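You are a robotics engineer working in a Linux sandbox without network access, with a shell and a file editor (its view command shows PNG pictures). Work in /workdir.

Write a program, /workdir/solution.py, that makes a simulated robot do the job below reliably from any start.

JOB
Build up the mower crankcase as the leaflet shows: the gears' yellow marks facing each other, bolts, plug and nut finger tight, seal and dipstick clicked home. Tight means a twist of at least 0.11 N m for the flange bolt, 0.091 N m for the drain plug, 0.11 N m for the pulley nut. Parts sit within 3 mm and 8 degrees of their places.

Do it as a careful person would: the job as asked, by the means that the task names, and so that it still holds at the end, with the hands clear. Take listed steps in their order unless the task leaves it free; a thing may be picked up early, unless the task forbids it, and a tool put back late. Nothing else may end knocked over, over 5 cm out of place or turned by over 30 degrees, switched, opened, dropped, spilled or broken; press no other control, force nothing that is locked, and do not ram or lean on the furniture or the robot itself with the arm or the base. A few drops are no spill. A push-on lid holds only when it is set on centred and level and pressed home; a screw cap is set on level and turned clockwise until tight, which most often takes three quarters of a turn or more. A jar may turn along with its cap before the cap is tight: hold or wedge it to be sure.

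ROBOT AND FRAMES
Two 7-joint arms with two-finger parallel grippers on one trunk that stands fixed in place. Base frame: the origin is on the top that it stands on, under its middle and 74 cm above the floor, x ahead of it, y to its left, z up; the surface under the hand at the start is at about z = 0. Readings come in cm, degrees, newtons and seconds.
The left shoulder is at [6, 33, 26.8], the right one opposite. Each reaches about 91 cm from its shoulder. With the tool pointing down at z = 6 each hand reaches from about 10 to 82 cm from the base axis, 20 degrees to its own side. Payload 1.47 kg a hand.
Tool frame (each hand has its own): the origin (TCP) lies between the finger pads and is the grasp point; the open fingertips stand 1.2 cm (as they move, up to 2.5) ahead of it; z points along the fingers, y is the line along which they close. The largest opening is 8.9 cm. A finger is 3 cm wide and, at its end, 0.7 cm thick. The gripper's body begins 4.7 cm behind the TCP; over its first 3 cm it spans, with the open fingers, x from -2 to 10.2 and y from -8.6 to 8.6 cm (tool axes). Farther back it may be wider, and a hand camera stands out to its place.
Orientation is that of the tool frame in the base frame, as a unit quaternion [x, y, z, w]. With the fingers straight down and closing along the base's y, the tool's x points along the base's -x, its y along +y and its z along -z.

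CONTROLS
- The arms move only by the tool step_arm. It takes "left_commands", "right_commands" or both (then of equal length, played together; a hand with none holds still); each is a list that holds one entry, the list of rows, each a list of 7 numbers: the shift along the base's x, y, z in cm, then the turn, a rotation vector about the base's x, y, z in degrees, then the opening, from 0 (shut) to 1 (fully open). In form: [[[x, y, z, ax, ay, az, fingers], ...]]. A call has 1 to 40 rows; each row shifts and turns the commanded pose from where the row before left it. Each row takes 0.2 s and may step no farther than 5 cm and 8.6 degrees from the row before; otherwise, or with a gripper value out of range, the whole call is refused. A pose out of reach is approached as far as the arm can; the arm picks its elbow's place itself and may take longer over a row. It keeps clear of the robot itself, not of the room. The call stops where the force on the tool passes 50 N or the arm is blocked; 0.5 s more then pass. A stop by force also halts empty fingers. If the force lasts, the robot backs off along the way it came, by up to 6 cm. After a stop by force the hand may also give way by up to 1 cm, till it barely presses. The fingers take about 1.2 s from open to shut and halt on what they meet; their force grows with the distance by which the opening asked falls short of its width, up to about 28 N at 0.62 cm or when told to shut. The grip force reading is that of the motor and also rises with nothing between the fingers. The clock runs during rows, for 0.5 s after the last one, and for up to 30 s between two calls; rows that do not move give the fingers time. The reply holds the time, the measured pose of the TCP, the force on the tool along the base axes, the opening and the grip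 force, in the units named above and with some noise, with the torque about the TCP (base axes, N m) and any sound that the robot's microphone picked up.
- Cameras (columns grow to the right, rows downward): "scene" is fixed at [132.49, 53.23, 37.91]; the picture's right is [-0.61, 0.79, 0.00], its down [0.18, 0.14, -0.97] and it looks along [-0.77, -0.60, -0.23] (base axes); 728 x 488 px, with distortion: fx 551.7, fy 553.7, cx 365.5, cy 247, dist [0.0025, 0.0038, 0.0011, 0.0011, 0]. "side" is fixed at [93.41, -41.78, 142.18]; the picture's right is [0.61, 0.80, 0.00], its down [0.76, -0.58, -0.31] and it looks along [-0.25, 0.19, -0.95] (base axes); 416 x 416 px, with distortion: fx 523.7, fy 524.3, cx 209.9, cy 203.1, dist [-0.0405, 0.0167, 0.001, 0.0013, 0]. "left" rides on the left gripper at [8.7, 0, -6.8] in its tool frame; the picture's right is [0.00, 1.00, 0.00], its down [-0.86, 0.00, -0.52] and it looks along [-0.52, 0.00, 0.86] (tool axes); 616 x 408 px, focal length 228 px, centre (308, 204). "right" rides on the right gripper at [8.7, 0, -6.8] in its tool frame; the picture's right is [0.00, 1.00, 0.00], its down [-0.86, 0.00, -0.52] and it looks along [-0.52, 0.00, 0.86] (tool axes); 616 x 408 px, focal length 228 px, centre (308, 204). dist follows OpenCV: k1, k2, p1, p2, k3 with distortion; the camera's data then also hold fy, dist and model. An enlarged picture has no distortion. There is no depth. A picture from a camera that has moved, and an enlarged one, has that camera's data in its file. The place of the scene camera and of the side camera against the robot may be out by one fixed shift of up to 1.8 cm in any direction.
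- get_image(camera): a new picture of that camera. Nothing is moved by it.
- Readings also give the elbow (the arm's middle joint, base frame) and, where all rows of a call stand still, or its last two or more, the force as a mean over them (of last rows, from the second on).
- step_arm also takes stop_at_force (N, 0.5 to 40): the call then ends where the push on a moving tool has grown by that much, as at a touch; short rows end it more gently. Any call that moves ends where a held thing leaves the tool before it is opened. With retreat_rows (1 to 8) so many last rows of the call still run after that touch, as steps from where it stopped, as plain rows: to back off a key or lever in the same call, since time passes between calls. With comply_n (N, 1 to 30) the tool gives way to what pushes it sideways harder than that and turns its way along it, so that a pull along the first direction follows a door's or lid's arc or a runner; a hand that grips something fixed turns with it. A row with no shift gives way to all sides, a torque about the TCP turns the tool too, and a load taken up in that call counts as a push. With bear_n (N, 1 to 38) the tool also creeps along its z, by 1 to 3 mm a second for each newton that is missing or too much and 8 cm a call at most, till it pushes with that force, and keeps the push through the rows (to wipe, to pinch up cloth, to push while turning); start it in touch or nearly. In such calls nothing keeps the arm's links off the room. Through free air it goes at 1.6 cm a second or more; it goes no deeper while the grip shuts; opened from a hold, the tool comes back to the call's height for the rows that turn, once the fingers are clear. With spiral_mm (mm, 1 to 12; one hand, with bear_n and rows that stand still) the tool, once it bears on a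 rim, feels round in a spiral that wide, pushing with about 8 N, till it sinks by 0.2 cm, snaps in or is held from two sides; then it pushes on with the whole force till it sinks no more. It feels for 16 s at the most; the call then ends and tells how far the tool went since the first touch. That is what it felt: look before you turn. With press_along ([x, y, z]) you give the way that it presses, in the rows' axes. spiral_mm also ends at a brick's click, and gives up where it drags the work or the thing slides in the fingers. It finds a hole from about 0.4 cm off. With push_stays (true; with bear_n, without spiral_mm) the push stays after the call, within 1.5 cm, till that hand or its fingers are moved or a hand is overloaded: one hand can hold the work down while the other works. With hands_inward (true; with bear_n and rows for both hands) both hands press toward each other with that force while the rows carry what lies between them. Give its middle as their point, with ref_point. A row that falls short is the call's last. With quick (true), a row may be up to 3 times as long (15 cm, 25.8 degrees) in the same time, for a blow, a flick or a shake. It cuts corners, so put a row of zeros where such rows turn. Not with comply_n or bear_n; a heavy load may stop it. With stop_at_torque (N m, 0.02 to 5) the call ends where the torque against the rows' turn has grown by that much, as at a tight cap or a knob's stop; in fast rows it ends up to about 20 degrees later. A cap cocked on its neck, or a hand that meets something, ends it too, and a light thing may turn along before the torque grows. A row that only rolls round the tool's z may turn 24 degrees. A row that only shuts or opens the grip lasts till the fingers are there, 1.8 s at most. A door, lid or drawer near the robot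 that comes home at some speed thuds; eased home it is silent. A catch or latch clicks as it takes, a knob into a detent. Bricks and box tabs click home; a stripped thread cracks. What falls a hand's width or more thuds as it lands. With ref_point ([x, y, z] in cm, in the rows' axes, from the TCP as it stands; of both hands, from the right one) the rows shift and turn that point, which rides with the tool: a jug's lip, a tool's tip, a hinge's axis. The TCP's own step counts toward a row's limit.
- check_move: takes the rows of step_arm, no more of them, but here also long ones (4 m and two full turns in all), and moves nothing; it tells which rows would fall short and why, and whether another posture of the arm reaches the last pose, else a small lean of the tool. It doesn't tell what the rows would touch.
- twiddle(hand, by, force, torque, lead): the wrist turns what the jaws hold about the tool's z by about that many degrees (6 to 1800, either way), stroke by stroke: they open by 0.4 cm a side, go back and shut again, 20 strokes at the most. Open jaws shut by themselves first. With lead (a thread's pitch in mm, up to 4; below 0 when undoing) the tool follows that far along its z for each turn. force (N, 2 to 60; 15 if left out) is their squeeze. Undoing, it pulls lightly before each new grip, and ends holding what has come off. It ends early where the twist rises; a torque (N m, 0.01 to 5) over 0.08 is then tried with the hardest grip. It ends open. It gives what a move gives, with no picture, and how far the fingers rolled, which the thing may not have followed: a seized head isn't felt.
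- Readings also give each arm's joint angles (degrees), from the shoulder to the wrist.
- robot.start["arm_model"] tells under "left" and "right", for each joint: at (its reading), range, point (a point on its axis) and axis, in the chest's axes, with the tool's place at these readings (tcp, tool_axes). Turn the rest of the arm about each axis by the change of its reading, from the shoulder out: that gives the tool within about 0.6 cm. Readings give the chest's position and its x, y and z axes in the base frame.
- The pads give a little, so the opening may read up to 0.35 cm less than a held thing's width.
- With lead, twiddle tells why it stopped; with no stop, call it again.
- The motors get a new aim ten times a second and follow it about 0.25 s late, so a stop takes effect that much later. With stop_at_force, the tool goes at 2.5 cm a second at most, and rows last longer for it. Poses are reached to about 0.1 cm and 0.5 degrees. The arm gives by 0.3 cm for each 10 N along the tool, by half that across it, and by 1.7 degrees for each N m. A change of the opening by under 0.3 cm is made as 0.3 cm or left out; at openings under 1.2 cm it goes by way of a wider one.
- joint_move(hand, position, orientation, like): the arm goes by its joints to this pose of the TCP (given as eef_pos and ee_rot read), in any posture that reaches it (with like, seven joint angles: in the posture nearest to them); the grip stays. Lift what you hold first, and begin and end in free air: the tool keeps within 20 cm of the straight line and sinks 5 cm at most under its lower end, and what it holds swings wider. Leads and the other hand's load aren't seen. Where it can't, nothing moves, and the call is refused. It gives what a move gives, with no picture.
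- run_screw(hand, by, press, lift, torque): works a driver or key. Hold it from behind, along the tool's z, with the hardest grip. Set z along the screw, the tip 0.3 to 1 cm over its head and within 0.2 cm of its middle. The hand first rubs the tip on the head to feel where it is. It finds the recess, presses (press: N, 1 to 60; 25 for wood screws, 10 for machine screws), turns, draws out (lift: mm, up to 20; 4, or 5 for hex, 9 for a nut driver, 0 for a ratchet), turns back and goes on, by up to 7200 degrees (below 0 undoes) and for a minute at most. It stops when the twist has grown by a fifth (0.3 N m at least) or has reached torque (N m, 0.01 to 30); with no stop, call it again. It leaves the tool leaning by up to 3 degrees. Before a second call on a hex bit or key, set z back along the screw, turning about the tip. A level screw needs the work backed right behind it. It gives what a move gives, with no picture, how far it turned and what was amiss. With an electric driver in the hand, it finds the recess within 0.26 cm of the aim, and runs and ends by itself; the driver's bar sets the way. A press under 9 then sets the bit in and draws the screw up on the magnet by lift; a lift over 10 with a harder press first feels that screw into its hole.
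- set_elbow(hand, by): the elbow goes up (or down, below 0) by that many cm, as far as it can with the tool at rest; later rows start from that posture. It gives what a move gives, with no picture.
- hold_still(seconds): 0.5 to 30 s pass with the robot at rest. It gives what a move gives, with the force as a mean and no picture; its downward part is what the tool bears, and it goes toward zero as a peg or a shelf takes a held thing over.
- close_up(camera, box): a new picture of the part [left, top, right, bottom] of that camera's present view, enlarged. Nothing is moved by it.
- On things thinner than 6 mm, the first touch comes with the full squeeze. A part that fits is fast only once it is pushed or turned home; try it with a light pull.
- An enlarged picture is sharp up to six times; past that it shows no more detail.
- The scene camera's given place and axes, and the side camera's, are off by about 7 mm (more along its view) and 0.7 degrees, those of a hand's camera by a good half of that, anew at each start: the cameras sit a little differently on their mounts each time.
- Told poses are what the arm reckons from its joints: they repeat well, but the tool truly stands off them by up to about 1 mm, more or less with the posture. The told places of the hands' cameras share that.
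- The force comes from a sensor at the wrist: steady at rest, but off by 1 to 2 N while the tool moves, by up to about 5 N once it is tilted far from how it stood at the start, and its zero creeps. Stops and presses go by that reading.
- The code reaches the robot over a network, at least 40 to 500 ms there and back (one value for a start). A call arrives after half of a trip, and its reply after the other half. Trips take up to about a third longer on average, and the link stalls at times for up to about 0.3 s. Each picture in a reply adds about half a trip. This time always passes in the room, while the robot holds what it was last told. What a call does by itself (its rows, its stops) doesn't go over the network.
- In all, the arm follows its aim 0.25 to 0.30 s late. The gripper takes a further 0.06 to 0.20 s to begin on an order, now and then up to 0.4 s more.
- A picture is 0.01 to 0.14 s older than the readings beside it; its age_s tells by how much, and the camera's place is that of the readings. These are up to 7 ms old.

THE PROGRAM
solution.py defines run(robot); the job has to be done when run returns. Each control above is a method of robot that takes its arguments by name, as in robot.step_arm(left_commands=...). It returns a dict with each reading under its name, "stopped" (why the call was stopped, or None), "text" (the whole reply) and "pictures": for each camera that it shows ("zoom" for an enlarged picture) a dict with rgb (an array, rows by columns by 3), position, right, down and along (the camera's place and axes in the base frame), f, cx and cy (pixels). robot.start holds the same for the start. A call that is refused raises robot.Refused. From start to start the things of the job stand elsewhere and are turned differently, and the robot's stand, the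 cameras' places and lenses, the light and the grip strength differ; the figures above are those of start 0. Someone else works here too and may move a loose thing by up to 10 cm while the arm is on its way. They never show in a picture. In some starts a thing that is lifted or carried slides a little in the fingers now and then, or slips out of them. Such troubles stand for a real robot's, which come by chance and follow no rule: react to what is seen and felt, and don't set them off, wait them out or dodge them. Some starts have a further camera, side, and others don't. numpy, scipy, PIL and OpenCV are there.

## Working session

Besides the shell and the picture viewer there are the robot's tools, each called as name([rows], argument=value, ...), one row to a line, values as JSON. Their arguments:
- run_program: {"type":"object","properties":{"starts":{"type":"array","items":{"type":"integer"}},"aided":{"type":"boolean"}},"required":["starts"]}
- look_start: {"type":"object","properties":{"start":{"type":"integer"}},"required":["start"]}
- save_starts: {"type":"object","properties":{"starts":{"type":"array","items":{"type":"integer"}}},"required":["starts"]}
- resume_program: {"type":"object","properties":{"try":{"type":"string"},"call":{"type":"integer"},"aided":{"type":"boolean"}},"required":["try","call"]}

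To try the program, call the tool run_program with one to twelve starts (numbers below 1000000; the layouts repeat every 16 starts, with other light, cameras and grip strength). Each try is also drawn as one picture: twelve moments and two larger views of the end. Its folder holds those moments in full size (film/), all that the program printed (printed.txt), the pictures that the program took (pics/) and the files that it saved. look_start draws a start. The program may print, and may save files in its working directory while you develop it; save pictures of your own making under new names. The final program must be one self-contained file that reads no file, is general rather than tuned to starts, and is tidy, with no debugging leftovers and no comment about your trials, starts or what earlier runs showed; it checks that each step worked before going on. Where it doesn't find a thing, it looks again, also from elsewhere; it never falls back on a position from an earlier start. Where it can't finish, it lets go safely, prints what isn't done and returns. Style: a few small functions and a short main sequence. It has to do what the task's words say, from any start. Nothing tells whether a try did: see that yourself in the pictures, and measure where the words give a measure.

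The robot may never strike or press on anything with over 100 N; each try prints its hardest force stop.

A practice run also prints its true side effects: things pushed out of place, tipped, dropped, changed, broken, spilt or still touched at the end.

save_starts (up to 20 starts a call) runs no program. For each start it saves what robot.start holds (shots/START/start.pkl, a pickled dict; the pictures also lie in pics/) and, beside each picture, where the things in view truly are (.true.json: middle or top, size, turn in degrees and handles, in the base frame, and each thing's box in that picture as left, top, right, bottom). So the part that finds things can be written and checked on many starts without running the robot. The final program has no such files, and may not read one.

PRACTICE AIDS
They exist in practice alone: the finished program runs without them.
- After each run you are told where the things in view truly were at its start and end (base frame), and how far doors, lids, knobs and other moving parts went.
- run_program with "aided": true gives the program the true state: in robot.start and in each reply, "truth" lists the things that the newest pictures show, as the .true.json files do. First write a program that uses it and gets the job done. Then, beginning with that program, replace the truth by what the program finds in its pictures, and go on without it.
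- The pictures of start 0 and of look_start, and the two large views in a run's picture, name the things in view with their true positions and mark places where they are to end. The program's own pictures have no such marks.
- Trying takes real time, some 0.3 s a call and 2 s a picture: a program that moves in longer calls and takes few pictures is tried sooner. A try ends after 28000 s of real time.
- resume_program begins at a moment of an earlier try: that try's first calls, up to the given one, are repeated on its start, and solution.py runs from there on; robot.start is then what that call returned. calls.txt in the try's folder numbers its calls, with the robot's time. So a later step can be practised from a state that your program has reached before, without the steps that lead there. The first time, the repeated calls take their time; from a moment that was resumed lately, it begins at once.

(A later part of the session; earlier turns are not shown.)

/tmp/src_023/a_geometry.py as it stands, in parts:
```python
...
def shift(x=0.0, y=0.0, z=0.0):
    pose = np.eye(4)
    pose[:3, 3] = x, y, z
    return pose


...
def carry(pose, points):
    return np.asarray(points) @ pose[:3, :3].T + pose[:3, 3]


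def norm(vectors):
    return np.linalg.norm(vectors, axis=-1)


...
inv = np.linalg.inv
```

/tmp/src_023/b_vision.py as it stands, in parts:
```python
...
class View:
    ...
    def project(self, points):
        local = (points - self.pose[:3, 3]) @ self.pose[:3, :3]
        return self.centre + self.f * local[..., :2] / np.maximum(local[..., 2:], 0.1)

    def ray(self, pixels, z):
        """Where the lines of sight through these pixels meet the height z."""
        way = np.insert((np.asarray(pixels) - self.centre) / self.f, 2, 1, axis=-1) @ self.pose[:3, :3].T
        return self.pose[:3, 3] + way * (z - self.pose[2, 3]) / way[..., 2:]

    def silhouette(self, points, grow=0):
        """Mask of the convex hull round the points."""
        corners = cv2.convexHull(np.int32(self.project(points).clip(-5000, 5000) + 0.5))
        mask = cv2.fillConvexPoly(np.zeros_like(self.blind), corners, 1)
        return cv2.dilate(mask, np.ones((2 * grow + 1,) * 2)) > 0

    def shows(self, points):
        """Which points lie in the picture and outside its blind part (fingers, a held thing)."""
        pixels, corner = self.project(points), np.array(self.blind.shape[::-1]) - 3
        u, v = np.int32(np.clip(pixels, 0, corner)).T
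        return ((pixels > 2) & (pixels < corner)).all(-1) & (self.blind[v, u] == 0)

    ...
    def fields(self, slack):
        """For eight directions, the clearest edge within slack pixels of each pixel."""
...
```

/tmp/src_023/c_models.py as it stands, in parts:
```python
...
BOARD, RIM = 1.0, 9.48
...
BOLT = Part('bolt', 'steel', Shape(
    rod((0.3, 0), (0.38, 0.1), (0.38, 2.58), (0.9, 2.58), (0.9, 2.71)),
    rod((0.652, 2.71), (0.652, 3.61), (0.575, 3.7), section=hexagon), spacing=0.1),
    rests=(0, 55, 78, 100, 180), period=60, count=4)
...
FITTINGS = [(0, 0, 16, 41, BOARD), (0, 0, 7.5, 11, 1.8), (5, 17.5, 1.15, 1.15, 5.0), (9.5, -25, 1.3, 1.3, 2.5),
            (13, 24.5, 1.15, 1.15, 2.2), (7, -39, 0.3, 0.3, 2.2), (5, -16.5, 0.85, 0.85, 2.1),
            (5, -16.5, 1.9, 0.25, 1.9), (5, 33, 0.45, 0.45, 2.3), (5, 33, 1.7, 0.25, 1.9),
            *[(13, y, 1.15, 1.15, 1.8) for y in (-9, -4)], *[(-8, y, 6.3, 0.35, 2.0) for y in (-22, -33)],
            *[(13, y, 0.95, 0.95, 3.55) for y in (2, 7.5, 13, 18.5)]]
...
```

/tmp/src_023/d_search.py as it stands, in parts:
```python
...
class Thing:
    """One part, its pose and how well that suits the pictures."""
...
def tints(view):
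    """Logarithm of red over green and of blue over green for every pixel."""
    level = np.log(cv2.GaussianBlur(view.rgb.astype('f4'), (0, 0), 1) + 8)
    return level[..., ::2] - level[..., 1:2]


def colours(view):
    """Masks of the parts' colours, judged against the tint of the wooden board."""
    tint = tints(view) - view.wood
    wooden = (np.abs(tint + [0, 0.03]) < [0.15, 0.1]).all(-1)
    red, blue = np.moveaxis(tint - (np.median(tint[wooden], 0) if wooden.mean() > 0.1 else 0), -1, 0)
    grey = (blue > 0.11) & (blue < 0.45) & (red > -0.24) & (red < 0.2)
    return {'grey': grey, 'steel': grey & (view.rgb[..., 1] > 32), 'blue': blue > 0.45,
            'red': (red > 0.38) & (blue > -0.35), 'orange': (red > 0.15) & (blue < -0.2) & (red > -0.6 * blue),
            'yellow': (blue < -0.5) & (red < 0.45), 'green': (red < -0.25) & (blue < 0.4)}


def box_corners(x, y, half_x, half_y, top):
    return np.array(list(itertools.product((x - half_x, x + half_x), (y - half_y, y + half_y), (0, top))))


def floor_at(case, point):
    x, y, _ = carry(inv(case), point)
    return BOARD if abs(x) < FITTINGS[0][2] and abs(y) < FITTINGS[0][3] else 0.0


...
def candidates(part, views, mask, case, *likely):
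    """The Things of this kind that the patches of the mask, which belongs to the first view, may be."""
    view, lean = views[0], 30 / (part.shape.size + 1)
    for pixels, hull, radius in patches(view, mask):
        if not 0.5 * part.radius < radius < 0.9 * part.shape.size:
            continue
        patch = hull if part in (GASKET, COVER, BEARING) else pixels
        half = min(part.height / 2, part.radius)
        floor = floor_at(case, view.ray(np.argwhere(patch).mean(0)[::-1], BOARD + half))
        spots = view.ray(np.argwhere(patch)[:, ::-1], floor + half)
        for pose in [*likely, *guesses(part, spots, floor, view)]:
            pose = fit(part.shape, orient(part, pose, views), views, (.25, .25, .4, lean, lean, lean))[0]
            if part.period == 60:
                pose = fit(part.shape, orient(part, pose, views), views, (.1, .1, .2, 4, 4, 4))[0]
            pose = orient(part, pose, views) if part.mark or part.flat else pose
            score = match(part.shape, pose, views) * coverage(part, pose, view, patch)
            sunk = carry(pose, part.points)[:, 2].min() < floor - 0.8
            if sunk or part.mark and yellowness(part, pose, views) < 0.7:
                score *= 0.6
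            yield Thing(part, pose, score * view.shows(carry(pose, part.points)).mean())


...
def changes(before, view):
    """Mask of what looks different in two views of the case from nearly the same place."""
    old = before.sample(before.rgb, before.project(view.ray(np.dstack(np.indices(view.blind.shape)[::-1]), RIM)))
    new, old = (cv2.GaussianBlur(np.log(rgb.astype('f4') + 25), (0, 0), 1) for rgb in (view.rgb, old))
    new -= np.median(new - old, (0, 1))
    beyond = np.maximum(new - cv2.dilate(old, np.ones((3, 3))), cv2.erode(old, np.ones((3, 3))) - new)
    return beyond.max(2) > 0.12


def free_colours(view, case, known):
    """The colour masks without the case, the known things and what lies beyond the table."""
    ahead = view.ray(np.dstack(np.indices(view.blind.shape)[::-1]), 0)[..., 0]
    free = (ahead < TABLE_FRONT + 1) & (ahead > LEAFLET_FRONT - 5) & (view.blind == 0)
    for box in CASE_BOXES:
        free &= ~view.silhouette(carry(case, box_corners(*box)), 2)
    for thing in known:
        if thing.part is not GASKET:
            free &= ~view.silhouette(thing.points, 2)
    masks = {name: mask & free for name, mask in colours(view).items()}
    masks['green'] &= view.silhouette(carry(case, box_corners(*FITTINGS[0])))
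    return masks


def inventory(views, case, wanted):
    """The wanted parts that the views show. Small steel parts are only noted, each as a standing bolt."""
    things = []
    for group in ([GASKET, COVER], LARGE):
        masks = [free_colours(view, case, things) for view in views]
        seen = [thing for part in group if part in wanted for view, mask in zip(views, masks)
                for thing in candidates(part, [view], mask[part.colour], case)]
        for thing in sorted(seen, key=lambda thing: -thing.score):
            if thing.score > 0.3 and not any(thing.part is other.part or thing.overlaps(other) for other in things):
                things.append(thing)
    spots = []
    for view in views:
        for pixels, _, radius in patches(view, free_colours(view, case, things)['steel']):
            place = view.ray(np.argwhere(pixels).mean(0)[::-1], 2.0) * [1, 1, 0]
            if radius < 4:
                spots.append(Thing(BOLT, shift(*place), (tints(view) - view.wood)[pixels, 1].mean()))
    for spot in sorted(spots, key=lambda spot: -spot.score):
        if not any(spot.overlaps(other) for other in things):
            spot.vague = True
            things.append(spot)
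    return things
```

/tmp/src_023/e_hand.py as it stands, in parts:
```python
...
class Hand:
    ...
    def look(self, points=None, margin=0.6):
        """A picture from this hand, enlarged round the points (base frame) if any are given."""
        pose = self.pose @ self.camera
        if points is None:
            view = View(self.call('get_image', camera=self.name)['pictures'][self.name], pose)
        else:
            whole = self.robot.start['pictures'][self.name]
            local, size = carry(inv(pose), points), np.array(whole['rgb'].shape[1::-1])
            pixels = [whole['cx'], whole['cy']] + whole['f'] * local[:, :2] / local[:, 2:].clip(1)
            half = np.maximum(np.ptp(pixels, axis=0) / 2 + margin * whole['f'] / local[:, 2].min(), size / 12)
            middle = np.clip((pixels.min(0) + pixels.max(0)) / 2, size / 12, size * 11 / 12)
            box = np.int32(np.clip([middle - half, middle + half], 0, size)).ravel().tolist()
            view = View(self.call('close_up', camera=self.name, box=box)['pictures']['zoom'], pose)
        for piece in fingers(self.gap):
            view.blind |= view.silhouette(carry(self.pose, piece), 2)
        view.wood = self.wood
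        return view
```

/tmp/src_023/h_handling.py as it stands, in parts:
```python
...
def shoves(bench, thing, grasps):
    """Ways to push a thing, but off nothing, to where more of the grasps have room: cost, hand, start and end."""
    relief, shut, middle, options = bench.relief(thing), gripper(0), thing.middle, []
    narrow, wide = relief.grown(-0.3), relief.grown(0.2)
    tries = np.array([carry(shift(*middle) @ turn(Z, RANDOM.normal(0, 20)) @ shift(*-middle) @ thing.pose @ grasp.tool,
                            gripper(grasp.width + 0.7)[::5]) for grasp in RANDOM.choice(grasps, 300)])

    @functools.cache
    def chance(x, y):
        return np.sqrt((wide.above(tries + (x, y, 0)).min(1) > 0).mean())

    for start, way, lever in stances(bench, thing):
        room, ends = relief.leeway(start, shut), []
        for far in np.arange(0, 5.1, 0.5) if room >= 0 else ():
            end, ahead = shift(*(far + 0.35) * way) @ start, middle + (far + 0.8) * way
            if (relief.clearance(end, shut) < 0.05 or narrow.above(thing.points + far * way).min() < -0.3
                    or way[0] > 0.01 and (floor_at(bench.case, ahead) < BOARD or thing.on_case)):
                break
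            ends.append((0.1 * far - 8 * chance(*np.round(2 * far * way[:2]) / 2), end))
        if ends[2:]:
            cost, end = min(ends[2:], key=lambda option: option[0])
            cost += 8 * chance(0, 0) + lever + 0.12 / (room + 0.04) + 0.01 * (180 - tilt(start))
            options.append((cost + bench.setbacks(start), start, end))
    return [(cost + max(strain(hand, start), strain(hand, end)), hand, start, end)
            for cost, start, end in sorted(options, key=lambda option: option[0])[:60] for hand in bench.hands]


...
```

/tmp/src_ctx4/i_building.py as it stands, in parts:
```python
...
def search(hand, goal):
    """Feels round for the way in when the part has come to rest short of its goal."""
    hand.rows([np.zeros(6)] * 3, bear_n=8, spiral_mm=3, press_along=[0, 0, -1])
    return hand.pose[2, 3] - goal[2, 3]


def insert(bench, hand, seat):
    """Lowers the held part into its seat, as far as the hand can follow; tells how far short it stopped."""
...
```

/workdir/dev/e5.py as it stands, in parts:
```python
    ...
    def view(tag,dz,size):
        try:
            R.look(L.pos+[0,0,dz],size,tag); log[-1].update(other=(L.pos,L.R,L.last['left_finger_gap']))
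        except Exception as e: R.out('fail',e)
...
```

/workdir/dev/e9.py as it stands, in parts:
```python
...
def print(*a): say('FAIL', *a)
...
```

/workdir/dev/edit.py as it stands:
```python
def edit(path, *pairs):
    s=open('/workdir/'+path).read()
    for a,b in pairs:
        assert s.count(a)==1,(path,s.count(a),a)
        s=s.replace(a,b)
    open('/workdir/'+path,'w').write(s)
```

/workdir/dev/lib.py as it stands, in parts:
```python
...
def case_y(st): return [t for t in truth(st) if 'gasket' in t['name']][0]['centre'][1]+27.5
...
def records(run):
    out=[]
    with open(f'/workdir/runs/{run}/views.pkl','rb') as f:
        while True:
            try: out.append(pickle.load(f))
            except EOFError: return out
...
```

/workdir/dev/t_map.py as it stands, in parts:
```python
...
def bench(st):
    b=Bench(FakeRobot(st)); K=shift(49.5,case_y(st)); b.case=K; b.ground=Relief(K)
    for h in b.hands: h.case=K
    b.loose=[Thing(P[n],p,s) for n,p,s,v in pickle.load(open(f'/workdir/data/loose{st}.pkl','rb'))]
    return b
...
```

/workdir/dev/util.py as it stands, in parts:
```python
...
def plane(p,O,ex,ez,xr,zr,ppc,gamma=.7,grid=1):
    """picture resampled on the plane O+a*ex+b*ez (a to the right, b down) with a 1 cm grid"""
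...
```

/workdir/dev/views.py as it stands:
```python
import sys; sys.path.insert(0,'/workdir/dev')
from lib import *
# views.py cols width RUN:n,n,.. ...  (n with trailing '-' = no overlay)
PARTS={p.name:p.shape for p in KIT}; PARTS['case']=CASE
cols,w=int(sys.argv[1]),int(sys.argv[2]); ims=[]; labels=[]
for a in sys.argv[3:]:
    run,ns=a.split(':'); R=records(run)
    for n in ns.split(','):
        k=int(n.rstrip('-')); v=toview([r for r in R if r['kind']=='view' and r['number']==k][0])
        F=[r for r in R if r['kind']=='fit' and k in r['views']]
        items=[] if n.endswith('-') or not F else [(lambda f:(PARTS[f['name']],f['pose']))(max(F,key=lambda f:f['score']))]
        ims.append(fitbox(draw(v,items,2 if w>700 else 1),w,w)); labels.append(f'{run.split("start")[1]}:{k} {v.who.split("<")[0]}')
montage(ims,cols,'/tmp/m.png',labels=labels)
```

```bash
cd /workdir && cat dev/edit.py && python3 - <<'E'
import sys; sys.path.insert(0,'dev')
from edit import edit
edit('src/b_vision.py',('''    def silhouette(self, points, grow=0):''','''    def plane(self, z):
        """For every pixel, the point at height z that it shows."""
        return self.ray(np.dstack(np.indices(self.blind.shape)[::-1]), z)

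    def silhouette(self, points, grow=0):'''))
edit('src/d_search.py',('''    tint = tints(view) - view.wood
    wooden = (np.abs(tint + [0, 0.03]) < [0.15, 0.1]).all(-1)
    red, blue = np.moveaxis(tint - (np.median(tint[wooden], 0) if wooden.mean() > 0.1 else 0), -1, 0)
''','''    tint = tints(view) - view.wood
    wooden = ((tint > (-0.1, -0.2)) & (tint < (0.2, 0.07))).all(-1) & on_board(view.case, view.plane(BOARD))
    red, blue = np.moveaxis(tint - (np.median(tint[wooden], 0) if wooden.mean() > 0.05 else 0), -1, 0)
'''),('''def floor_at(case, point):
    x, y, _ = carry(inv(case), point)
    return BOARD if abs(x) < FITTINGS[0][2] and abs(y) < FITTINGS[0][3] else 0.0
''','''def on_board(case, points):
    return (np.abs(carry(inv(case), points)[..., :2]) < FITTINGS[0][2:4]).all(-1)
'''),("floor = floor_at(case, view.ray(np.argwhere(patch).mean(0)[::-1], BOARD + half))","floor = BOARD * on_board(case, view.ray(np.argwhere(patch).mean(0)[::-1], BOARD + half))"),
("before.project(view.ray(np.dstack(np.indices(view.blind.shape)[::-1]), RIM))","before.project(view.plane(RIM))"),
("ahead = view.ray(np.dstack(np.indices(view.blind.shape)[::-1]), 0)[..., 0]","ahead = view.plane(0)[..., 0]"),
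("masks['green'] &= view.silhouette(carry(case, box_corners(*FITTINGS[0])))","masks['green'] &= on_board(case, view.plane(BOARD))"),
('''            if radius < 4:
                spots.append(Thing(BOLT, shift(*place), (tints(view) - view.wood)[pixels, 1].mean()))
''','''            sharpness = view.fields(2)[:, pixels & ~ndimage.binary_erosion(pixels)].max(0).mean()
            if radius < 4 and sharpness > 0.4:
                spots.append(Thing(BOLT, shift(*place), 0.35 * float(sharpness)))
'''))
edit('src/e_hand.py',("        view.wood = self.wood\n","        view.wood, view.case = self.wood, self.case\n"))
edit('src/h_handling.py',("(floor_at(bench.case, ahead) < BOARD or thing.on_case)","(not on_board(bench.case, ahead) or thing.on_case)")) if 'floor_at' in open('src/h_handling.py').read() else None
E
grep -n floor_at src/*.py dev/*.py; for s in 37 47; do python3 dev/log.py 023_start$s 10 11 12 13 -w220 | grep -v "LOWER\|twiddle\|detour\|TOUCH\|> None\|SURVEY\|FALLEN" | cut -c1-200 | awk '!s[substr($0,1,40)]++' | head -40; done; cat /tmp/why.py dev/t_map.py
```

```text
def edit(path, *pairs):
    s=open('/workdir/'+path).read()
    for a,b in pairs:
        assert s.count(a)==1,(path,s.count(a),a)
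        s=s.replace(a,b)
    open('/workdir/'+path,'w').write(s)
dev/t_room.py:12:        t=Thing(part,shift(*at[:2],floor_at(b.case,at))@turn(Z,rng.uniform(0,360))@next(part.attitudes(rest)))
STEP 10 bolt call 664 t 997.3
 inspect bolt? [61.91 37.83 0. 0. 0. 0.] -> ('nut', ([61.9 , 37.84, 0.92, 2.75, 163.01, -128.]), (0.61))
 inspect bolt? [61.97 -0.35 0. 0. 0. 0.] -> ('bolt', ([59.97, 0.88, 1.32, 77.84, -29.79, 29.24]), (0.49))
 SHOVE bolt [59.97 0.88 1.32 77.84 -29.79 29.24] tool [64.96 -0.71 3.63 180. -90. 90.] by [-3.35 0.]
 SHOVED [57.85 0.8 1.32 77.84 -29.79 29.24]
 inspect bolt [57.85 0.8 1.32 77.84 -29.79 29.24] -> ('bolt', ([57.17, 0.87, 1.41, 78.13, -24.72, 33.82]), (0.45))
 pick bolt right tool [59.18 -0.52 4.19 153.33 127.68 -24.72] in part [-2.24 0.31 2.93 124.97 -3.89 -18.59] width 1.77 opening 2.27 cost 1.32 j [23. 48. 0. 79. 29. 63. 35.]
 LAY DOWN bolt
 inspect bolt [48.48 -17.5 1.23 50.34 160.46 162.69] -> ('bolt', ([48.77, -17.85, 1.38, 78.54, 169.32, -125.81]), (0.42))
 pick bolt right tool [48.15 -17.73 3.67 177.54 169.32 -10.68] in part [-1.95 0.83 1.07 99. -22.95 157.05] width 0.76 opening 2.16 cost 0.52 j [20. 16. 0. 131. 2. 34. 28.]
 EXAMINE bolt (([0.01, 0.07, 0.06, 0.37, 59.33, 32.12]), 0.74, 'misfit', 0.28, True)
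STEP 11 bolt call 776 t 1284.2
 inspect bolt? [60.2 6.81 0. 0. 0. 0.] -> ('bolt', ([59.27, 9.35, 1.37, 78.43, -66.5 , 21.16]), (0.57))
 SHOVE bolt [59.27 9.35 1.37 78.43 -66.5 21.16] tool [60.26 4.43 3.92 165. -143.62 -0.95] by [0. 1.35]
 SHOVED [59.32 10.3 1.37 78.43 -66.5 21.16]
 inspect bolt? [44.41 13.85 0. 0. 0. 0.] -> ('bolt', ([43.28, 15.67, 1.38, 78.6 , -55.2 , 22.]), (0.52))
 pick bolt right tool [43.64 15.16 3.67 177.6 -55.2 124.8] in part [-1.6 1.39 1.07 99. -41.02 138.98] width 0.76 opening 2.16 cost 0.52 j [53. 41. 0. 91. -3. 49. -70.]
 EXAMINE bolt (([0.05, 0.06, 0.06, 0.21, -3.93, 31.61]), 0.71, 'misfit', 0.26, True)
STEP 12 bolt call 857 t 1533.5
 inspect bolt? [64.44 18.7 0. 0. 0. 0.] -> ('bolt', ([63.25, 20.55, 1.39, 78.48, -55.92, 3.64]), (0.51))
 pick bolt left tool [64.61 19.25 3.57 180. -130.35 34.08] in part [-1.54 0.95 2.24 101.52 -18.77 71.23] width 3.78 opening 5.18 cost 0.49 j [13. 39. 0. 95. 0. 46. 47.]
 inspect bolt [41.31 16.93 1.38 78.72 -179.49 -120.5] -> ('bolt', ([41.33, 16.9 , 1.34, 78.68, 180. , -119.93]), (0.47))
 pick bolt left tool [40.7 16.9 3.63 177.68 180. -0.] in part [-2. 0.68 1.07 99. -18.83 161.17] width 0.76 opening 2.16 cost 0.52 j [25. 7. 0. 145. 2. 30. 23.]
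 EXAMINE bolt (([0.02, 0. , 0.09, 0.38, -8.72, 46.75]), 0.66, 'misfit', 0.38, True)
STEP 13 bolt call 934 t 1769.2
 inspect bolt [59.32 10.3 1.37 78.43 -66.5 21.16] -> ('bolt', ([59.33, 10.39, 1.37, 78.38, -68.73, 18.96]), (0.52))
 SHOVE bolt [59.33 10.39 1.37 78.38 -68.73 18.96] tool [59.76 5.35 4.02 150. -140.18 11.72] by [-0.35 1.3]
 SHOVED [59.05 11.26 1.37 78.38 -68.73 18.96]
 inspect bolt [59.05 11.26 1.37 78.38 -68.73 18.96] -> ('bolt', ([59.39, 10.65, 1.31, 78.59, -71.43, 16.22]), (0.52))
FAIL the fingers have no room at the bolt; trying again
 inspect bolt [59.39 10.65 1.31 78.59 -71.43 16.22] -> ('bolt', ([59.43, 10.64, 1.39, 78.4 , -71.51, -12.02]), (0.53))
 inspect bolt? [61.93 37.86 0. 0. 0. 0.] -> ('nut', ([61.9 , 37.81, 1. , 0. , -84.55, 52.07]), (0.62))
 inspect bolt? [59.97 8.43 0. 0. 0. 0.] -> ('bolt', ([59.41, 10.66, 1.34, 78.53, -71.53, -12.]), (0.53))
 inspect bolt [59.41 10.66 1.34 78.53 -71.53 -12.] -> ('bolt', ([59.42, 10.64, 1.39, 78.4 , -71.51, -12.3]), (0.53))
 inspect bolt [59.42 10.64 1.39 78.4 -71.51 -12.3] -> ('bolt', ([59.4 , 10.62, 1.42, 78.49, -71.35, -12.74]), (0.52))
 inspect bolt? [61.87 37.83 0. 0. 0. 0.] -> ('nut', ([61.93, 37.8 , 1.06, 0. , -101.02, 52.8]), (0.61))
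 inspect bolt? [59.71 9.79 0. 0. 0. 0.] -> ('bolt', ([59.43, 10.67, 1.28, 78.31, -71.54, -8.47]), (0.47))
 inspect bolt [59.43 10.67 1.28 78.31 -71.54 -8.47] -> ('bolt', ([59.38, 10.67, 1.4 , 78.19, -71.49, -12.17]), (0.51))
 inspect bolt [59.38 10.67 1.4 78.19 -71.49 -12.17] -> ('bolt', ([59.38, 10.64, 1.35, 78.25, -71.43, -12.1]), (0.46))
 SHOVE bolt [59.38 10.64 1.35 78.25 -71.43 -12.1] tool [60.34 5.29 3.89 150. -139.39 -71.93] by [-0.35 1.3]
STEP 10 bolt call 880 t 1489.0
 inspect bolt? [60.51 19.27 0. 0. 0. 0.] -> ('nut', ([60.53, 19.25, 1.04, 0. , -145.78, 22.72]), (0.59))
 inspect bolt? [57.87 8.26 0. 0. 0. 0.] -> ('bolt', ([56.04, 9.59, 1.33, 78.21, -32.86, 43.96]), (0.47))
 pick bolt left tool [58.57 7.96 3.86 180. 161.62 -32.86] in part [-1.4 1.22 3.46 101.79 -41.11 -41.11] width 1.78 opening 2.68 cost 0.73 j [25. 35. 0. 101. -0. 44. -7.]
 LAY DOWN bolt
 inspect bolt [48.9 14.47 1.35 78.12 179.68 -103.2] -> ('bolt', ([48.88, 14.47, 1.33, 78.5 , 179.64, -103.06]), (0.42))
 pick bolt left tool [48.25 14.47 3.62 177.5 179.64 -0.36] in part [-1.59 1.4 1.07 99. -41.5 138.5] width 0.76 opening 2.16 cost 0.52 j [23. 18. 0. 128. 2. 36. 22.]
FAIL the fingers met something on the way to the bolt; trying again
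 inspect bolt? [40.92 5.63 0. 0. 0. 0.] -> ('bolt', ([41.43, 3.47, 1.35, 77.78, 99.68, 158.15]), (0.49))
 pick bolt left tool [40.9 4.15 3.89 168.75 -22.46 -83.41] in part [-2.06 1.14 1.28 108. -29.03 150.97] width 0.76 opening 1.66 cost 0.73 j [39. 13. 0. 142. -12. 15. -32.]
 EXAMINE bolt (([-0.01, 0.02, 0.1 , 0.46, 39.82, 17.8]), 0.79, 'misfit', 0.39, True)
STEP 11 bolt call 978 t 1771.4
 inspect bolt? [54.43 4.55 0. 0. 0. 0.] -> ('bolt', ([56.61, 4.91, 1.39, 78.09, -171.39, -94.53]), (0.51))
 pick bolt right tool [54.9 3.94 3.78 168. -81.39 98.61] in part [-1.01 1.82 2.3 101.65 -29.23 -119.74] width 3.78 opening 5.18 cost 0.79 j [40. 45. 0. 82. -12. 59. -52.]
 inspect bolt [43.92 7.19 1.46 80.45 -176.85 -103.87] -> ('bolt', ([43.95, 6.83, 1.3 , 78.27, -166.88, -76.25]), (0.47))
 pick bolt right tool [43.31 6.68 3.68 180. -39.68 13.12] in part [0.12 2.19 1.13 101.73 -93.07 86.93] width 0.76 opening 2.16 cost 0.53 j [47. 29. 0. 111. 0. 40. 34.]
 REFUSED joint_move it found no way there; nothing moved [54.52 -23.75 18.24] [42. 41.3 2.6 77. 42.3 40.7 79.7] {'position': [44.4, -18.48, 18.26], 'orientation': [0.87, -0.5, -0.0, -0.0], 'like': [53
 EXAMINE bolt (([0.03, 0.04, 0.07, 0.28, -24.48, 37.46]), 0.75, 'misfit', 0.27, True)
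STEP 12 bolt call 1073 t 2045.7
 inspect bolt [48.89 14.51 1.33 78.36 179.46 -103.41] -> ('bolt', ([48.93, 14.46, 1.35, 78.04, 179.48, -103.82]), (0.47))
 pick bolt left tool [48.1 15.46 4.03 157.93 -71.98 6.15] in part [-2.49 0.87 1.37 108. -19.24 160.76] width 0.76 opening 1.66 cost 1.26 j [21. 13. 0. 139. 53. 22. -23.]
 inspect bolt [48.91 14.47 1.34 78.29 179.5 -103.52] -> ('bolt', ([48.93, 14.51, 1.31, 78.38, 179.68, -103.26]), (0.46))
 pick bolt left tool [48.08 13.52 3.98 157.82 70.34 -6.99] in part [-1.19 2.36 1.37 108. -63.25 116.75] width 0.76 opening 1.26 cost 1.27 j [33. 21. 0. 124. -32. 45. 51.]
 EXAMINE bolt (([0.03, 0.05, 0.1 , 0.44, -16.95, 30.74]), 0.78, 'misfit', 0.4, True)
STEP 13 bolt call 1144 t 2284.5
 inspect bolt [64.09 -7.75 1.42 77.71 115.94 -167.68] -> ('bolt', ([64.08, -7.7 , 1.4 , 78.01, 116.08, -167.16]), (0.44))
 SHOVE bolt [64.08 -7.7 1.4 78.01 116.08 -167.16] tool [66.18 -8.29 3.68 180. -150. 30.] by [-0.67 1.17]
 SHOVED [63.59 -6.88 1.4 78.01 116.08 -167.16]
 inspect bolt [63.59 -6.88 1.4 78.01 116.08 -167.16] -> ('bolt', ([63.77, -7.29, 1.38, 78.53, 115.02, -152.72]), (0.48))
FAIL the fingers have no room at the bolt; trying again
 inspect bolt [63.77 -7.29 1.38 78.53 115.02 -152.72] -> ('bolt', ([63.76, -7.29, 1.34, 78.64, 115.13, -152.59]), (0.48))
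 inspect bolt? [60.58 19.34 0. 0. 0. 0.] -> ('nut', ([60.58, 19.26, 1.01, 2.46, -178.21, 22.46]), (0.62))
 inspect bolt? [62.89 -5.31 0. 0. 0. 0.] -> ('bolt', ([63.76, -7.29, 1.36, 78.43, 115.18, -167.6]), (0.43))
 inspect bolt [63.76 -7.29 1.36 78.43 115.18 -167.6] -> ('bolt', ([63.75, -7.29, 1.36, 78.64, 114.97, -167.41]), (0.47))
 inspect bolt [63.75 -7.29 1.36 78.64 114.97 -167.41] -> ('bolt', ([63.77, -7.29, 1.29, 78.64, 115.22, -152.52]), (0.49))
 inspect bolt? [60.45 18.91 0. 0. 0. 0.] -> ('nut', ([60.53, 19.23, 1.04, 0. , -145.64, -157.72]), (0.6))
 inspect bolt? [62.75 -5.34 0. 0. 0. 0.] -> ('bolt', ([63.76, -7.26, 1.37, 78.54, 115.1 , -167.58]), (0.45))
 inspect bolt [63.76 -7.26 1.37 78.54 115.1 -167.58] -> ('bolt', ([63.77, -7.28, 1.36, 78.46, 115.09, -152.56]), (0.47))
 inspect bolt [63.77 -7.28 1.36 78.46 115.09 -152.56] -> ('bolt', ([63.77, -7.28, 1.35, 78.46, 115.06, -152.62]), (0.47))
 inspect bolt? [60.49 19.23 0. 0. 0. 0.] -> ('nut', ([60.49, 19.22, 1.03, 0. , 0.1 , -97.25]), (0.48))
import sys; sys.path.insert(0,'/workdir/dev')
from t_map import *
exec(open('/workdir/src/j_building.py').read())
def built(b,n): b.built=[Thing(s.part,s.poses(b.case)[0]) for s in SEATS[:n]]
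for st,name,near,n in ((1,'dipstick',(10,2),15),(5,'bolt',(10.4,7.7),10),(5,'bolt',(12,0),10),(12,'bolt',(10.6,-1.4),10),(12,'bolt',(12.3,9.9),10),(2,'bolt',(17.3,12.7),10),(6,'bolt',(10.8,9.3),10),(15,'bolt',(5.3,14.5),10),(15,'bolt',(13.8,3.8),10),(12,'nut',(16.8,37.9),19)):
    b=bench(st); built(b,n); b.loose=[t for t in b.loose if t.part not in [s.part for s in SEATS[:n]] or t.part is BOLT]
    t=min((t for t in b.loose if t.part.name==name),key=lambda t:norm(carry(inv(b.case),t.middle)[:2]-near))
    rel=b.relief(t); print(st,name,near,'base',t.middle.round(1),'top heading',round(heading(t.pose[:3,2])))
    for label,G in (('stem',list(stem_grasps(t)) if t.part in STEMS else []),('loose',list(loose_grasps(t))),('top',list(top_grasps(t.part)) if tilt(t.pose)<48 else [])):
        if not G: continue
        f=[g for g in G if rel.clearance(t.pose@g.tool,np.vstack(fingers(g.width+.5)+fingers(g.width)))>.05 and tilt(t.pose@g.tool)>130]
        a=[g for g in f if rel.clearance(t.pose@g.tool,BODY)>.05]
        t0=time.process_time(); o=pick_options(b,t,G); label+=f' cpu {time.process_time()-t0:.1f}'
        print('    ',label,len(G),'fingers ok',len(f),'body ok',len(a),'options',len(o),o and (round(o[0][0],2),o[0][1].name,round(strain(o[0][1],t.pose@o[0][2].tool),2),round(o[0][2].width,2),show(t.pose@o[0][2].tool).round()[3:]))
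    t0=time.process_time(); S=sorted(shoves(b,t,list(loose_grasps(t))),key=lambda w:w[0])
    print('     shoves',len(S),S and (round(S[0][0],2),S[0][1].name,show(inv(b.case)@S[0][2]).round(1),(S[0][3]-S[0][2])[:2,3].round(1)),'cpu',round(time.process_time()-t0,1))
import sys; sys.path.insert(0,'/workdir/dev')
from lib import *
P={q.name:q for q in KIT}
def bench(st):
    b=Bench(FakeRobot(st)); K=shift(49.5,case_y(st)); b.case=K; b.ground=Relief(K)
    for h in b.hands: h.case=K
    b.loose=[Thing(P[n],p,s) for n,p,s,v in pickle.load(open(f'/workdir/data/loose{st}.pkl','rb'))]
    return b
def picture(b,box=(2,22,-14,26),scale=2):
    h=b.relief().height; x0,x1,y0,y1=[int((v-c)/.1) for v,c in zip(box,np.repeat(Relief.CORNER,2))]
    im=cv2.applyColorMap(np.uint8(np.clip(h[x0:x1,y0:y1]/5,0,1)*255),cv2.COLORMAP_TURBO)
    return cv2.resize(im,None,fx=scale,fy=scale,interpolation=cv2.INTER_NEAREST)
if __name__=='__main__':
    ims=[]
    for st in map(int,sys.argv[1:]):
        im=picture(bench(st)); cv2.putText(im,str(st),(5,25),0,.8,(255,255,255),2); ims.append(im)
    cv2.imwrite('/tmp/m.png',np.vstack([np.hstack(ims[k:k+2]) for k in range(0,len(ims),2)]))
```

```bash
cd /workdir && for s in 37 47; do grep -n -B12 "^ inspect bolt \[\(59.4[0-9]* *10.6\|63.7[0-9]* *-7.2\)" runs/023_start$s/out.txt | grep " view" | head -4; done; grep -B12 "inspect camshaft" runs/023_start47/out.txt | grep "view\|inspect cam" | cut -c1-170 | head -20
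```

```text
  #102 t=171 r joint_move  swing<travel<bring<overview<memorise p=[41.48 -9.97 29.99] f=[-0.4  0.   0. ] g=1.95 j=[ 36. -20.   1.  41.] w=234 
  view 26 overview<memorise<install f=537
  view 27 regard<inspect<inspect<find<fetch f=497
  view 28 regard<inspect<inspect<find<fetch f=654
 inspect camshaft [ 58.99 -34.96   1.2    0.38 -43.09  -0.01] -> ('camshaft', array([ 59.02, -34.98,   1.28,   0.  , -97.46,   0.01]), np.float64(0.79))
  view 40 regard<inspect<inspect<find<fetch f=844
  view 41 regard<inspect<inspect<find<fetch f=1043
 inspect camshaft [ 60.27  -8.03   1.24  37.23 158.95  -2.01] -> ('camshaft', array([ 59.9 ,  -8.55,   1.12,  35.85, 144.17,  -1.07]), np.float64(0.35))
  view 53 regard<inspect<inspect<find<fetch f=502
  view 54 regard<inspect<inspect<find<fetch f=636
 inspect camshaft [54.22 -9.75 16.48  0.    0.    0.  ] -> None
  view 55 regard<inspect<inspect<find<fetch f=497
  view 56 regard<inspect<inspect<find<fetch f=649
 inspect camshaft [54.24 -9.74 16.48  0.    0.    0.  ] -> None
  view 57 regard<inspect<inspect<find<fetch f=505
  view 58 regard<inspect<inspect<find<fetch f=693
 inspect camshaft [ 59.43  -8.7    0.53  30.74 140.57   0.55] -> ('camshaft', array([ 59.07,  -8.13,   1.22,  23.32, 140.16,  -4.26]), np.float64(0.42))
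  view 60 regard<inspect<inspect<find<fetch f=938
  view 61 regard<inspect<inspect<find<fetch f=513
  view 62 regard<inspect<inspect<find<fetch f=714
```

```bash
cd /workdir && python3 - <<'E'
import sys; sys.path.insert(0,'/workdir/dev')
from lib import *
for s,c in ((37,(59.4,10.6)),(47,(63.77,-7.28))):
    print([r['views'] for r in records(f'023_start{s}') if r['kind']=='fit' and r['who']=='inspect' and norm(r['pose'][:2,3]-c)<.2][:3])
E
python3 dev/log.py 023_start47 1 -w250 | head -40
```

```text
[[198, 199], [200, 201], [223, 224]]
[[290, 291], [292, 293], [311, 312]]
STEP 1 camshaft call 99 t 165.3
 inspect camshaft [58.99 -34.96 1.2 0.38 -43.09 -0.01] -> ('camshaft', ([59.02, -34.98, 1.28, 0. , -97.46, 0.01]), (0.79))
 pick camshaft right tool [59.02 -34.98 7.98 180. 82.54 45.01] in part [0. 0. 6.7 180. -135. 45.] width 1.40 opening 2.80 cost 0.00 j [-2. 22. 0. 113. 0. 44. -47.]
 detour [[9.5, -25.0, 8.2], [9.0, 3.5, 13.1], [0.0, 3.5, 11.1]]
 #120 t=196 r joint_move swing<travel p=[58.53 -6.48 16.88] stopped SLIP the camshaft slipped out of the fingers True
FAIL the camshaft slipped out of the fingers; trying again
 FALLEN camshaft [4.72 0.26 16.48]
 SURVEY camshaft[5,0] cover[-10,34] gasket[-8,-27] pulley[6,25] seal[4,40] governor[-2,-40] pulley w[5,33] governor[12,-17] thrust w[5,-17] dipstick[0,18] camshaft[9,3] bearing[3,-37] drain pl[19,35] bolt?[-21,-9] bolt?[17,-23] bolt?[17,-1] bolt?[-8,
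 inspect camshaft [60.27 -8.03 1.24 37.23 158.95 -2.01] -> ('camshaft', ([59.9 , -8.55, 1.12, 35.85, 144.17, -1.07]), (0.35))
 inspect bolt? [62.84 -5.23 0. 0. 0. 0.] -> ('bolt', ([64.08, -7.75, 1.32, 78.19, 115.78, -167.83]), (0.51))
FAIL the fingers have no room at the camshaft; trying again
 FALLEN camshaft [4.74 0.27 16.48]
 SURVEY camshaft[5,0] camshaft[5,0] cover[-10,34] gasket[-8,-27] pulley[6,25] pulley w[5,33] seal[4,40] governor[13,-16] thrust w[5,-17] governor[-2,-40] drain pl[19,35] dipstick[0,18] bearing[3,-37] camshaft[9,2] bolt?[-8,-8] bolt?[17,-23] bolt?[17,
 inspect camshaft [54.22 -9.75 16.48 0. 0. 0.] -> None
 inspect camshaft [54.24 -9.74 16.48 0. 0. 0.] -> None
 inspect camshaft [59.43 -8.7 0.53 30.74 140.57 0.55] -> ('camshaft', ([59.07, -8.13, 1.22, 23.32, 140.16, -4.26]), (0.42))
 inspect bolt? [62.75 -5.08 0. 0. 0. 0.] -> ('bolt', ([64.09, -7.77, 1.42, 77.77, 115.65, -168.67]), (0.5))
FAIL the fingers have no room at the camshaft; trying again
 inspect camshaft [59.07 -8.13 1.22 23.32 140.16 -4.26] -> ('camshaft', ([59.07, -8.14, 1.26, 23.32, 140.18, -4.17]), (0.46))
FAIL the fingers have no room at the camshaft; trying again
 inspect camshaft [59.07 -8.14 1.26 23.32 140.18 -4.17] -> ('camshaft', ([59.07, -8.15, 1.2 , 23.29, 140.16, -4.25]), (0.45))
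FAIL the fingers have no room at the camshaft; trying again
 FALLEN camshaft [4.85 1.28 16.48]
 SURVEY camshaft[5,1] cover[-10,34] gasket[-8,-27] pulley[6,25] seal[4,40] pulley w[5,33] governor[12,-16] thrust w[5,-17] governor[-2,-40] drain pl[19,35] dipstick[0,18] camshaft[9,2] bearing[3,-37] bolt?[7,7] bolt?[-8,-8] bolt?[-2,-11] bolt?[17,-23
 inspect camshaft [54.36 -8.73 16.48 0. 0. 0.] -> None
 inspect camshaft [59.96 -8.51 0.79 35.07 148.79 0.64] -> None
 SURVEY cover[-10,34] gasket[-8,-27] pulley[6,25] seal[4,40] governor[-2,-40] pulley w[5,33] governor[12,-17] thrust w[5,-17] dipstick[0,18] camshaft[9,3] bearing[3,-37] drain pl[19,35] bolt?[-8,-7] bolt?[7,9] bolt?[-21,-9] bolt?[17,-23] bolt?[17,-1]
 FALLEN camshaft [4.68 0.1 16.48]
 inspect camshaft [54.18 -9.91 16.48 0. 0. 0.] -> None
 inspect camshaft [59.58 -8.22 1.41 31.76 145.83 -1.57] -> ('camshaft', ([59.05, -8.1 , 1.19, 23.09, 140.32, -4.36]), (0.47))
 inspect bolt? [62.81 -5.13 0. 0. 0. 0.] -> ('bolt', ([64.08, -7.73, 1.34, 78.01, 115.8 , -167.77]), (0.5))
FAIL the fingers have no room at the camshaft; trying again
 inspect camshaft [59.05 -8.1 1.19 23.09 140.32 -4.36] -> ('camshaft', ([59.07, -8.12, 1.22, 23.28, 140.44, -4.28]), (0.46))
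FAIL the fingers have no room at the camshaft; trying again
 inspect camshaft [59.07 -8.12 1.22 23.28 140.44 -4.28] -> ('camshaft', ([59.08, -8.13, 1.21, 23.24, 140.27, -4.24]), (0.46))
FAIL the fingers have no room at the camshaft; trying again
 FALLEN camshaft [4.96 0.21 16.48]
 SURVEY camshaft[5,0] cover[-10,34] gasket[-8,-27] pulley[6,25] pulley w[5,33] seal[4,40] governor[13,-16] governor[-2,-40] thrust w[5,-16] drain pl[19,35] dipstick[0,18] camshaft[9,2] bearing[3,-37] bolt?[-7,-7] bolt?[17,-23] bolt?[17,-1] bolt?[11,2
 inspect camshaft [54.46 -9.8 16.48 0. 0. 0.] -> None
 inspect camshaft [59.36 -8.69 0.58 29.73 139.85 -0.04] -> ('camshaft', ([59.07, -8.15, 1.23, 23.32, 139.91, -4.28]), (0.42))
```

```bash
cd /workdir && python3 dev/views.py 4 470 023_start37:223,224 023_start47:311,312,57,58,40,41
```

```text
(no output)
```

View /tmp/m.png

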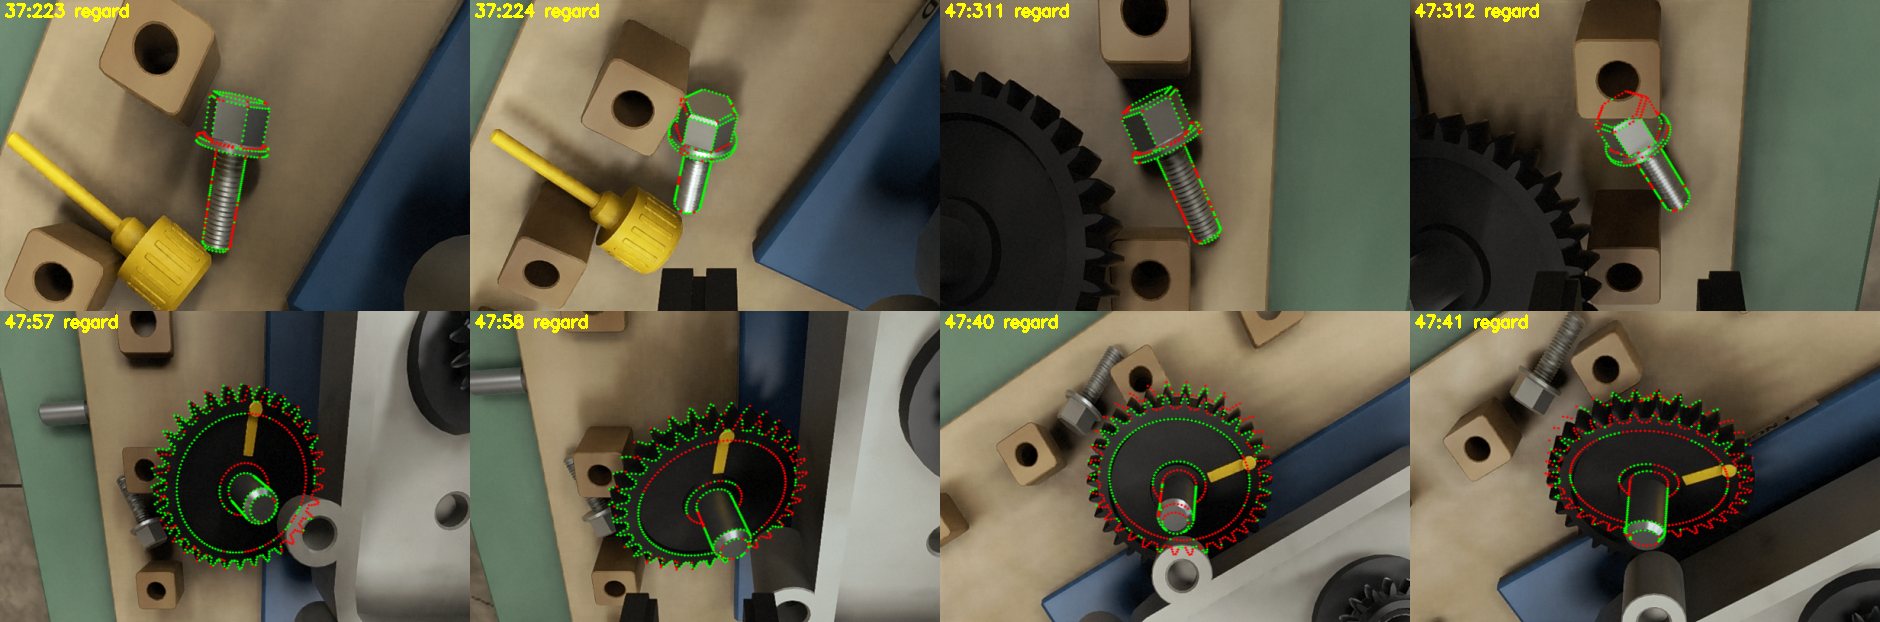

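```bash
cd /workdir && python3 - <<'E'
import re,os,sys
sys.path.insert(0,'dev')
from lib import case_y
for run in sorted(os.listdir('runs')):
    if run[:3] not in('021','022','023'): continue
    L=open(f'runs/{run}/out.txt').read().split('\n'); cy=case_y(int(run.split('start')[1])%16); n=sum(l.startswith(' pick') for l in L)
    print(run,'picks',n,'case y',round(cy,1))
    for i,l in enumerate(L):
        if 'stopped SLIP' in l or ('left the tool' in l and 'seal' not in L[i-3] and 'close_on' not in l and 'release' not in l) or 'not seen in the fingers' in l:
            j=max(k for k in range(i) if 'close_on' in L[k] or 'take_gasket' in L[k]); t0=re.search(r't=(\d+)',L[j])
            print('    ',re.sub(r'\s+',' ',l)[:170],'| grip t',t0 and t0.group(1))
E
```

```text
021_start0 picks 48 case y -10.0
      #206 t=362 r joint_move swing<travel<bring<line_up<deliver p=[ 51.45 -23.91 20.13] stopped SLIP the governor spool slipped out of the fingers True | grip t 355
     FAIL the dowel is not seen in the fingers; trying again | grip t 675
      #577 t=979 l joint_move swing<travel<bring<line_up<deliver p=[53.74 3.95 15.7 ] stopped SLIP the dowel slipped out of the fingers True | grip t 974
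      #1370 t=2762 r step_arm[4] go<go<rise p=[ 49.42 -11.9 18.32] f=[-0.5 0.7 -1.4] g=2.28 stops so far: 1, the hardest at 75 N stopped in row 4 (right hand): the held thing  | grip t 2716
     FAIL the right arm stopped: stopped in row 4 (right hand): the held thing left the tool; the commanded pose is now the measured one; trying again | grip t 2716
021_start1 picks 17 case y 10.0
      #185 t=327 r step_arm go<go<pick p=[63.16 -6.61 6.7 ] stopped SLIP the governor gear slipped out of the fingers False | grip t 325
     FAIL the bearing is not seen in the fingers; trying again | grip t 611
     FAIL the bearing is not seen in the fingers; trying again | grip t 676
     FAIL the bearing is not seen in the fingers; trying again | grip t 739
      #472 t=810 r joint_move swing<travel<bring<line_up<deliver p=[49.44 8.07 22.05] stopped SLIP the bearing slipped out of the fingers False | grip t 804
      #1142 t=1884 r step_arm swing<travel<bring<line_up p=[48.46 22.2 17.94] stopped SLIP the dowel slipped out of the fingers True | grip t 1870
021_start10 picks 26 case y 10.0
      #519 t=893 l joint_move swing<travel<bring<lay_down<lay_down p=[44.92 -6.82 16.18] stopped SLIP the bolt slipped out of the fingers True | grip t 886
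021_start13 picks 40 case y 5.0
      #988 t=1799 l step_arm[4] go<go<rise p=[49.49 3.13 18.33] f=[ 1.3 0. -0.1] g=2.32 stopped in row 4 (left hand): the held thing left the tool; the commanded pose is now t | grip t 1741
     FAIL the left arm stopped: stopped in row 4 (left hand): the held thing left the tool; the commanded pose is now the measured one; trying again | grip t 1741
021_start14 picks 33 case y -10.0
      #1551 t=2984 r step_arm[4] go<go<rise p=[ 49.48 -11.86 18.36] f=[ 1.5 -1.2 -0.9] g=2.24 hardest press of base, trunk or arm so far: 71 N stops so far: 13, the hardest at | grip t 2925
     FAIL the right arm stopped: stopped in row 4 (right hand): the held thing left the tool; the commanded pose is now the measured one; trying again | grip t 2925
021_start3 picks 18 case y 5.0
      #292 t=487 l step_arm[5] go<go<rise p=[49.6 3.19 15.26] f=[ 0.1 -0.8 0.1] g=2.38 stopped in row 3 (left hand): the held thing left the tool; the commanded pose is now th | grip t 397
     FAIL the left arm stopped: stopped in row 3 (left hand): the held thing left the tool; the commanded pose is now the measured one; trying again | grip t 397
      #498 t=825 r step_arm[14] go<go<take_gasket p=[ 41.45 -33.42 8. ] f=[-0.2 -1.1 -0.1] g=0.0 stopped in row 13 (right hand): the held thing left the tool; the commanded po | grip t 822
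     FAIL the right arm stopped: stopped in row 13 (right hand): the held thing left the tool; the commanded pose is now the measured one; trying again | grip t 825
      #894 t=1751 l step_arm[4] go<go<rise p=[49.61 3.2 18.29] f=[ 0.6 1.3 -0.6] g=2.27 stopped in row 4 (left hand): the held thing left the tool; the commanded pose is now t | grip t 1690
     FAIL the left arm stopped: stopped in row 4 (left hand): the held thing left the tool; the commanded pose is now the measured one; trying again | grip t 1690
021_start4 picks 27 case y 5.0
      #1052 t=2290 l step_arm go<go<pick p=[42.94 20.66 7.89] stopped SLIP the dipstick slipped out of the fingers False | grip t 2288
021_start8 picks 29 case y 0.0
     FAIL the bearing is not seen in the fingers; trying again | grip t 429
     FAIL the bearing is not seen in the fingers; trying again | grip t 518
     FAIL the bearing is not seen in the fingers; trying again | grip t 605
     FAIL the bearing is not seen in the fingers; trying again | grip t 696
     FAIL the bearing is not seen in the fingers; trying again | grip t 785
     FAIL the bearing is not seen in the fingers; trying again | grip t 871
     FAIL the bearing is not seen in the fingers; trying again | grip t 958
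022_start10 picks 2 case y 10.0
      #91 t=174 l step_arm go<go<travel p=[64.24 1.19 15.14] stopped SLIP the dowel slipped out of the fingers False | grip t 170
022_start13 picks 2 case y 5.0
022_start4 picks 2 case y 5.0
      #187 t=347 l step_arm[1] grip<trial p=[55.4 9.21 13.78] f=[ 0.7 -0.2 2.2] g=0.0 j=[24. 20. 2. -4.] w=596 stops so far: 1, the hardest at 50 N stopped in row 1 (left hand | grip t 305
023_start34 picks 24 case y 5.0
      #549 t=878 r step_arm[6] recover<install p=[ 41.44 -33.67 8.04] f=[-0.8 -0.2 1. ] g=0.0 j=[-38. 42. 1. 106.] w=1434 stopped in row 1 (right hand): the held thing left th | grip t 878
      #842 t=1600 r joint_move swing<travel<bring<line_up<deliver p=[40.53 -8.03 19.54] stopped SLIP the bolt slipped out of the fingers True | grip t 1587
023_start37 picks 23 case y 0.0
      #302 t=434 r step_arm[6] go<go<press p=[49.42 -1.69 14.39] f=[-0.5 0. 0.3] g=2.3 j=[34. 18. 2. 6.] w=678 stopped in row 5 (right hand): the held thing left the tool; the | grip t 381
      #318 t=458 r step_arm[6] go<go<press p=[49.5 -1.84 13.97] f=[-0.6 0.3 0. ] g=2.3 j=[32. 18. 4. 6.] w=724 stopped in row 6 (right hand): the held thing left the tool; the | grip t 381
      #1380 t=2409 l step_arm go<go<pick p=[51.71 43.1 7.32] stopped SLIP the seal slipped out of the fingers False | grip t 2408
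      #1476 t=2548 r step_arm[6] go<go<press p=[49.56 -1.75 15.88] f=[-1.2 0.3 -0.5] g=2.27 j=[32. 16. 4. 7.] w=5594 stopped in row 6 (right hand): the held thing left the too | grip t 2468
      #1549 t=2644 r joint_move swing<travel<bring<line_up<deliver p=[45.61 14.83 22.59] stopped SLIP the dipstick slipped out of the fingers True | grip t 2634
023_start44 picks 36 case y 10.0
023_start47 picks 23 case y -10.0
      #120 t=196 r joint_move swing<travel<bring<line_up<deliver p=[58.53 -6.48 16.88] stopped SLIP the camshaft slipped out of the fingers True | grip t 190
      #1686 t=3173 l step_arm go<go<pick p=[68.34 25.36 6.83] stopped SLIP the drain plug slipped out of the fingers False | grip t 3171
```

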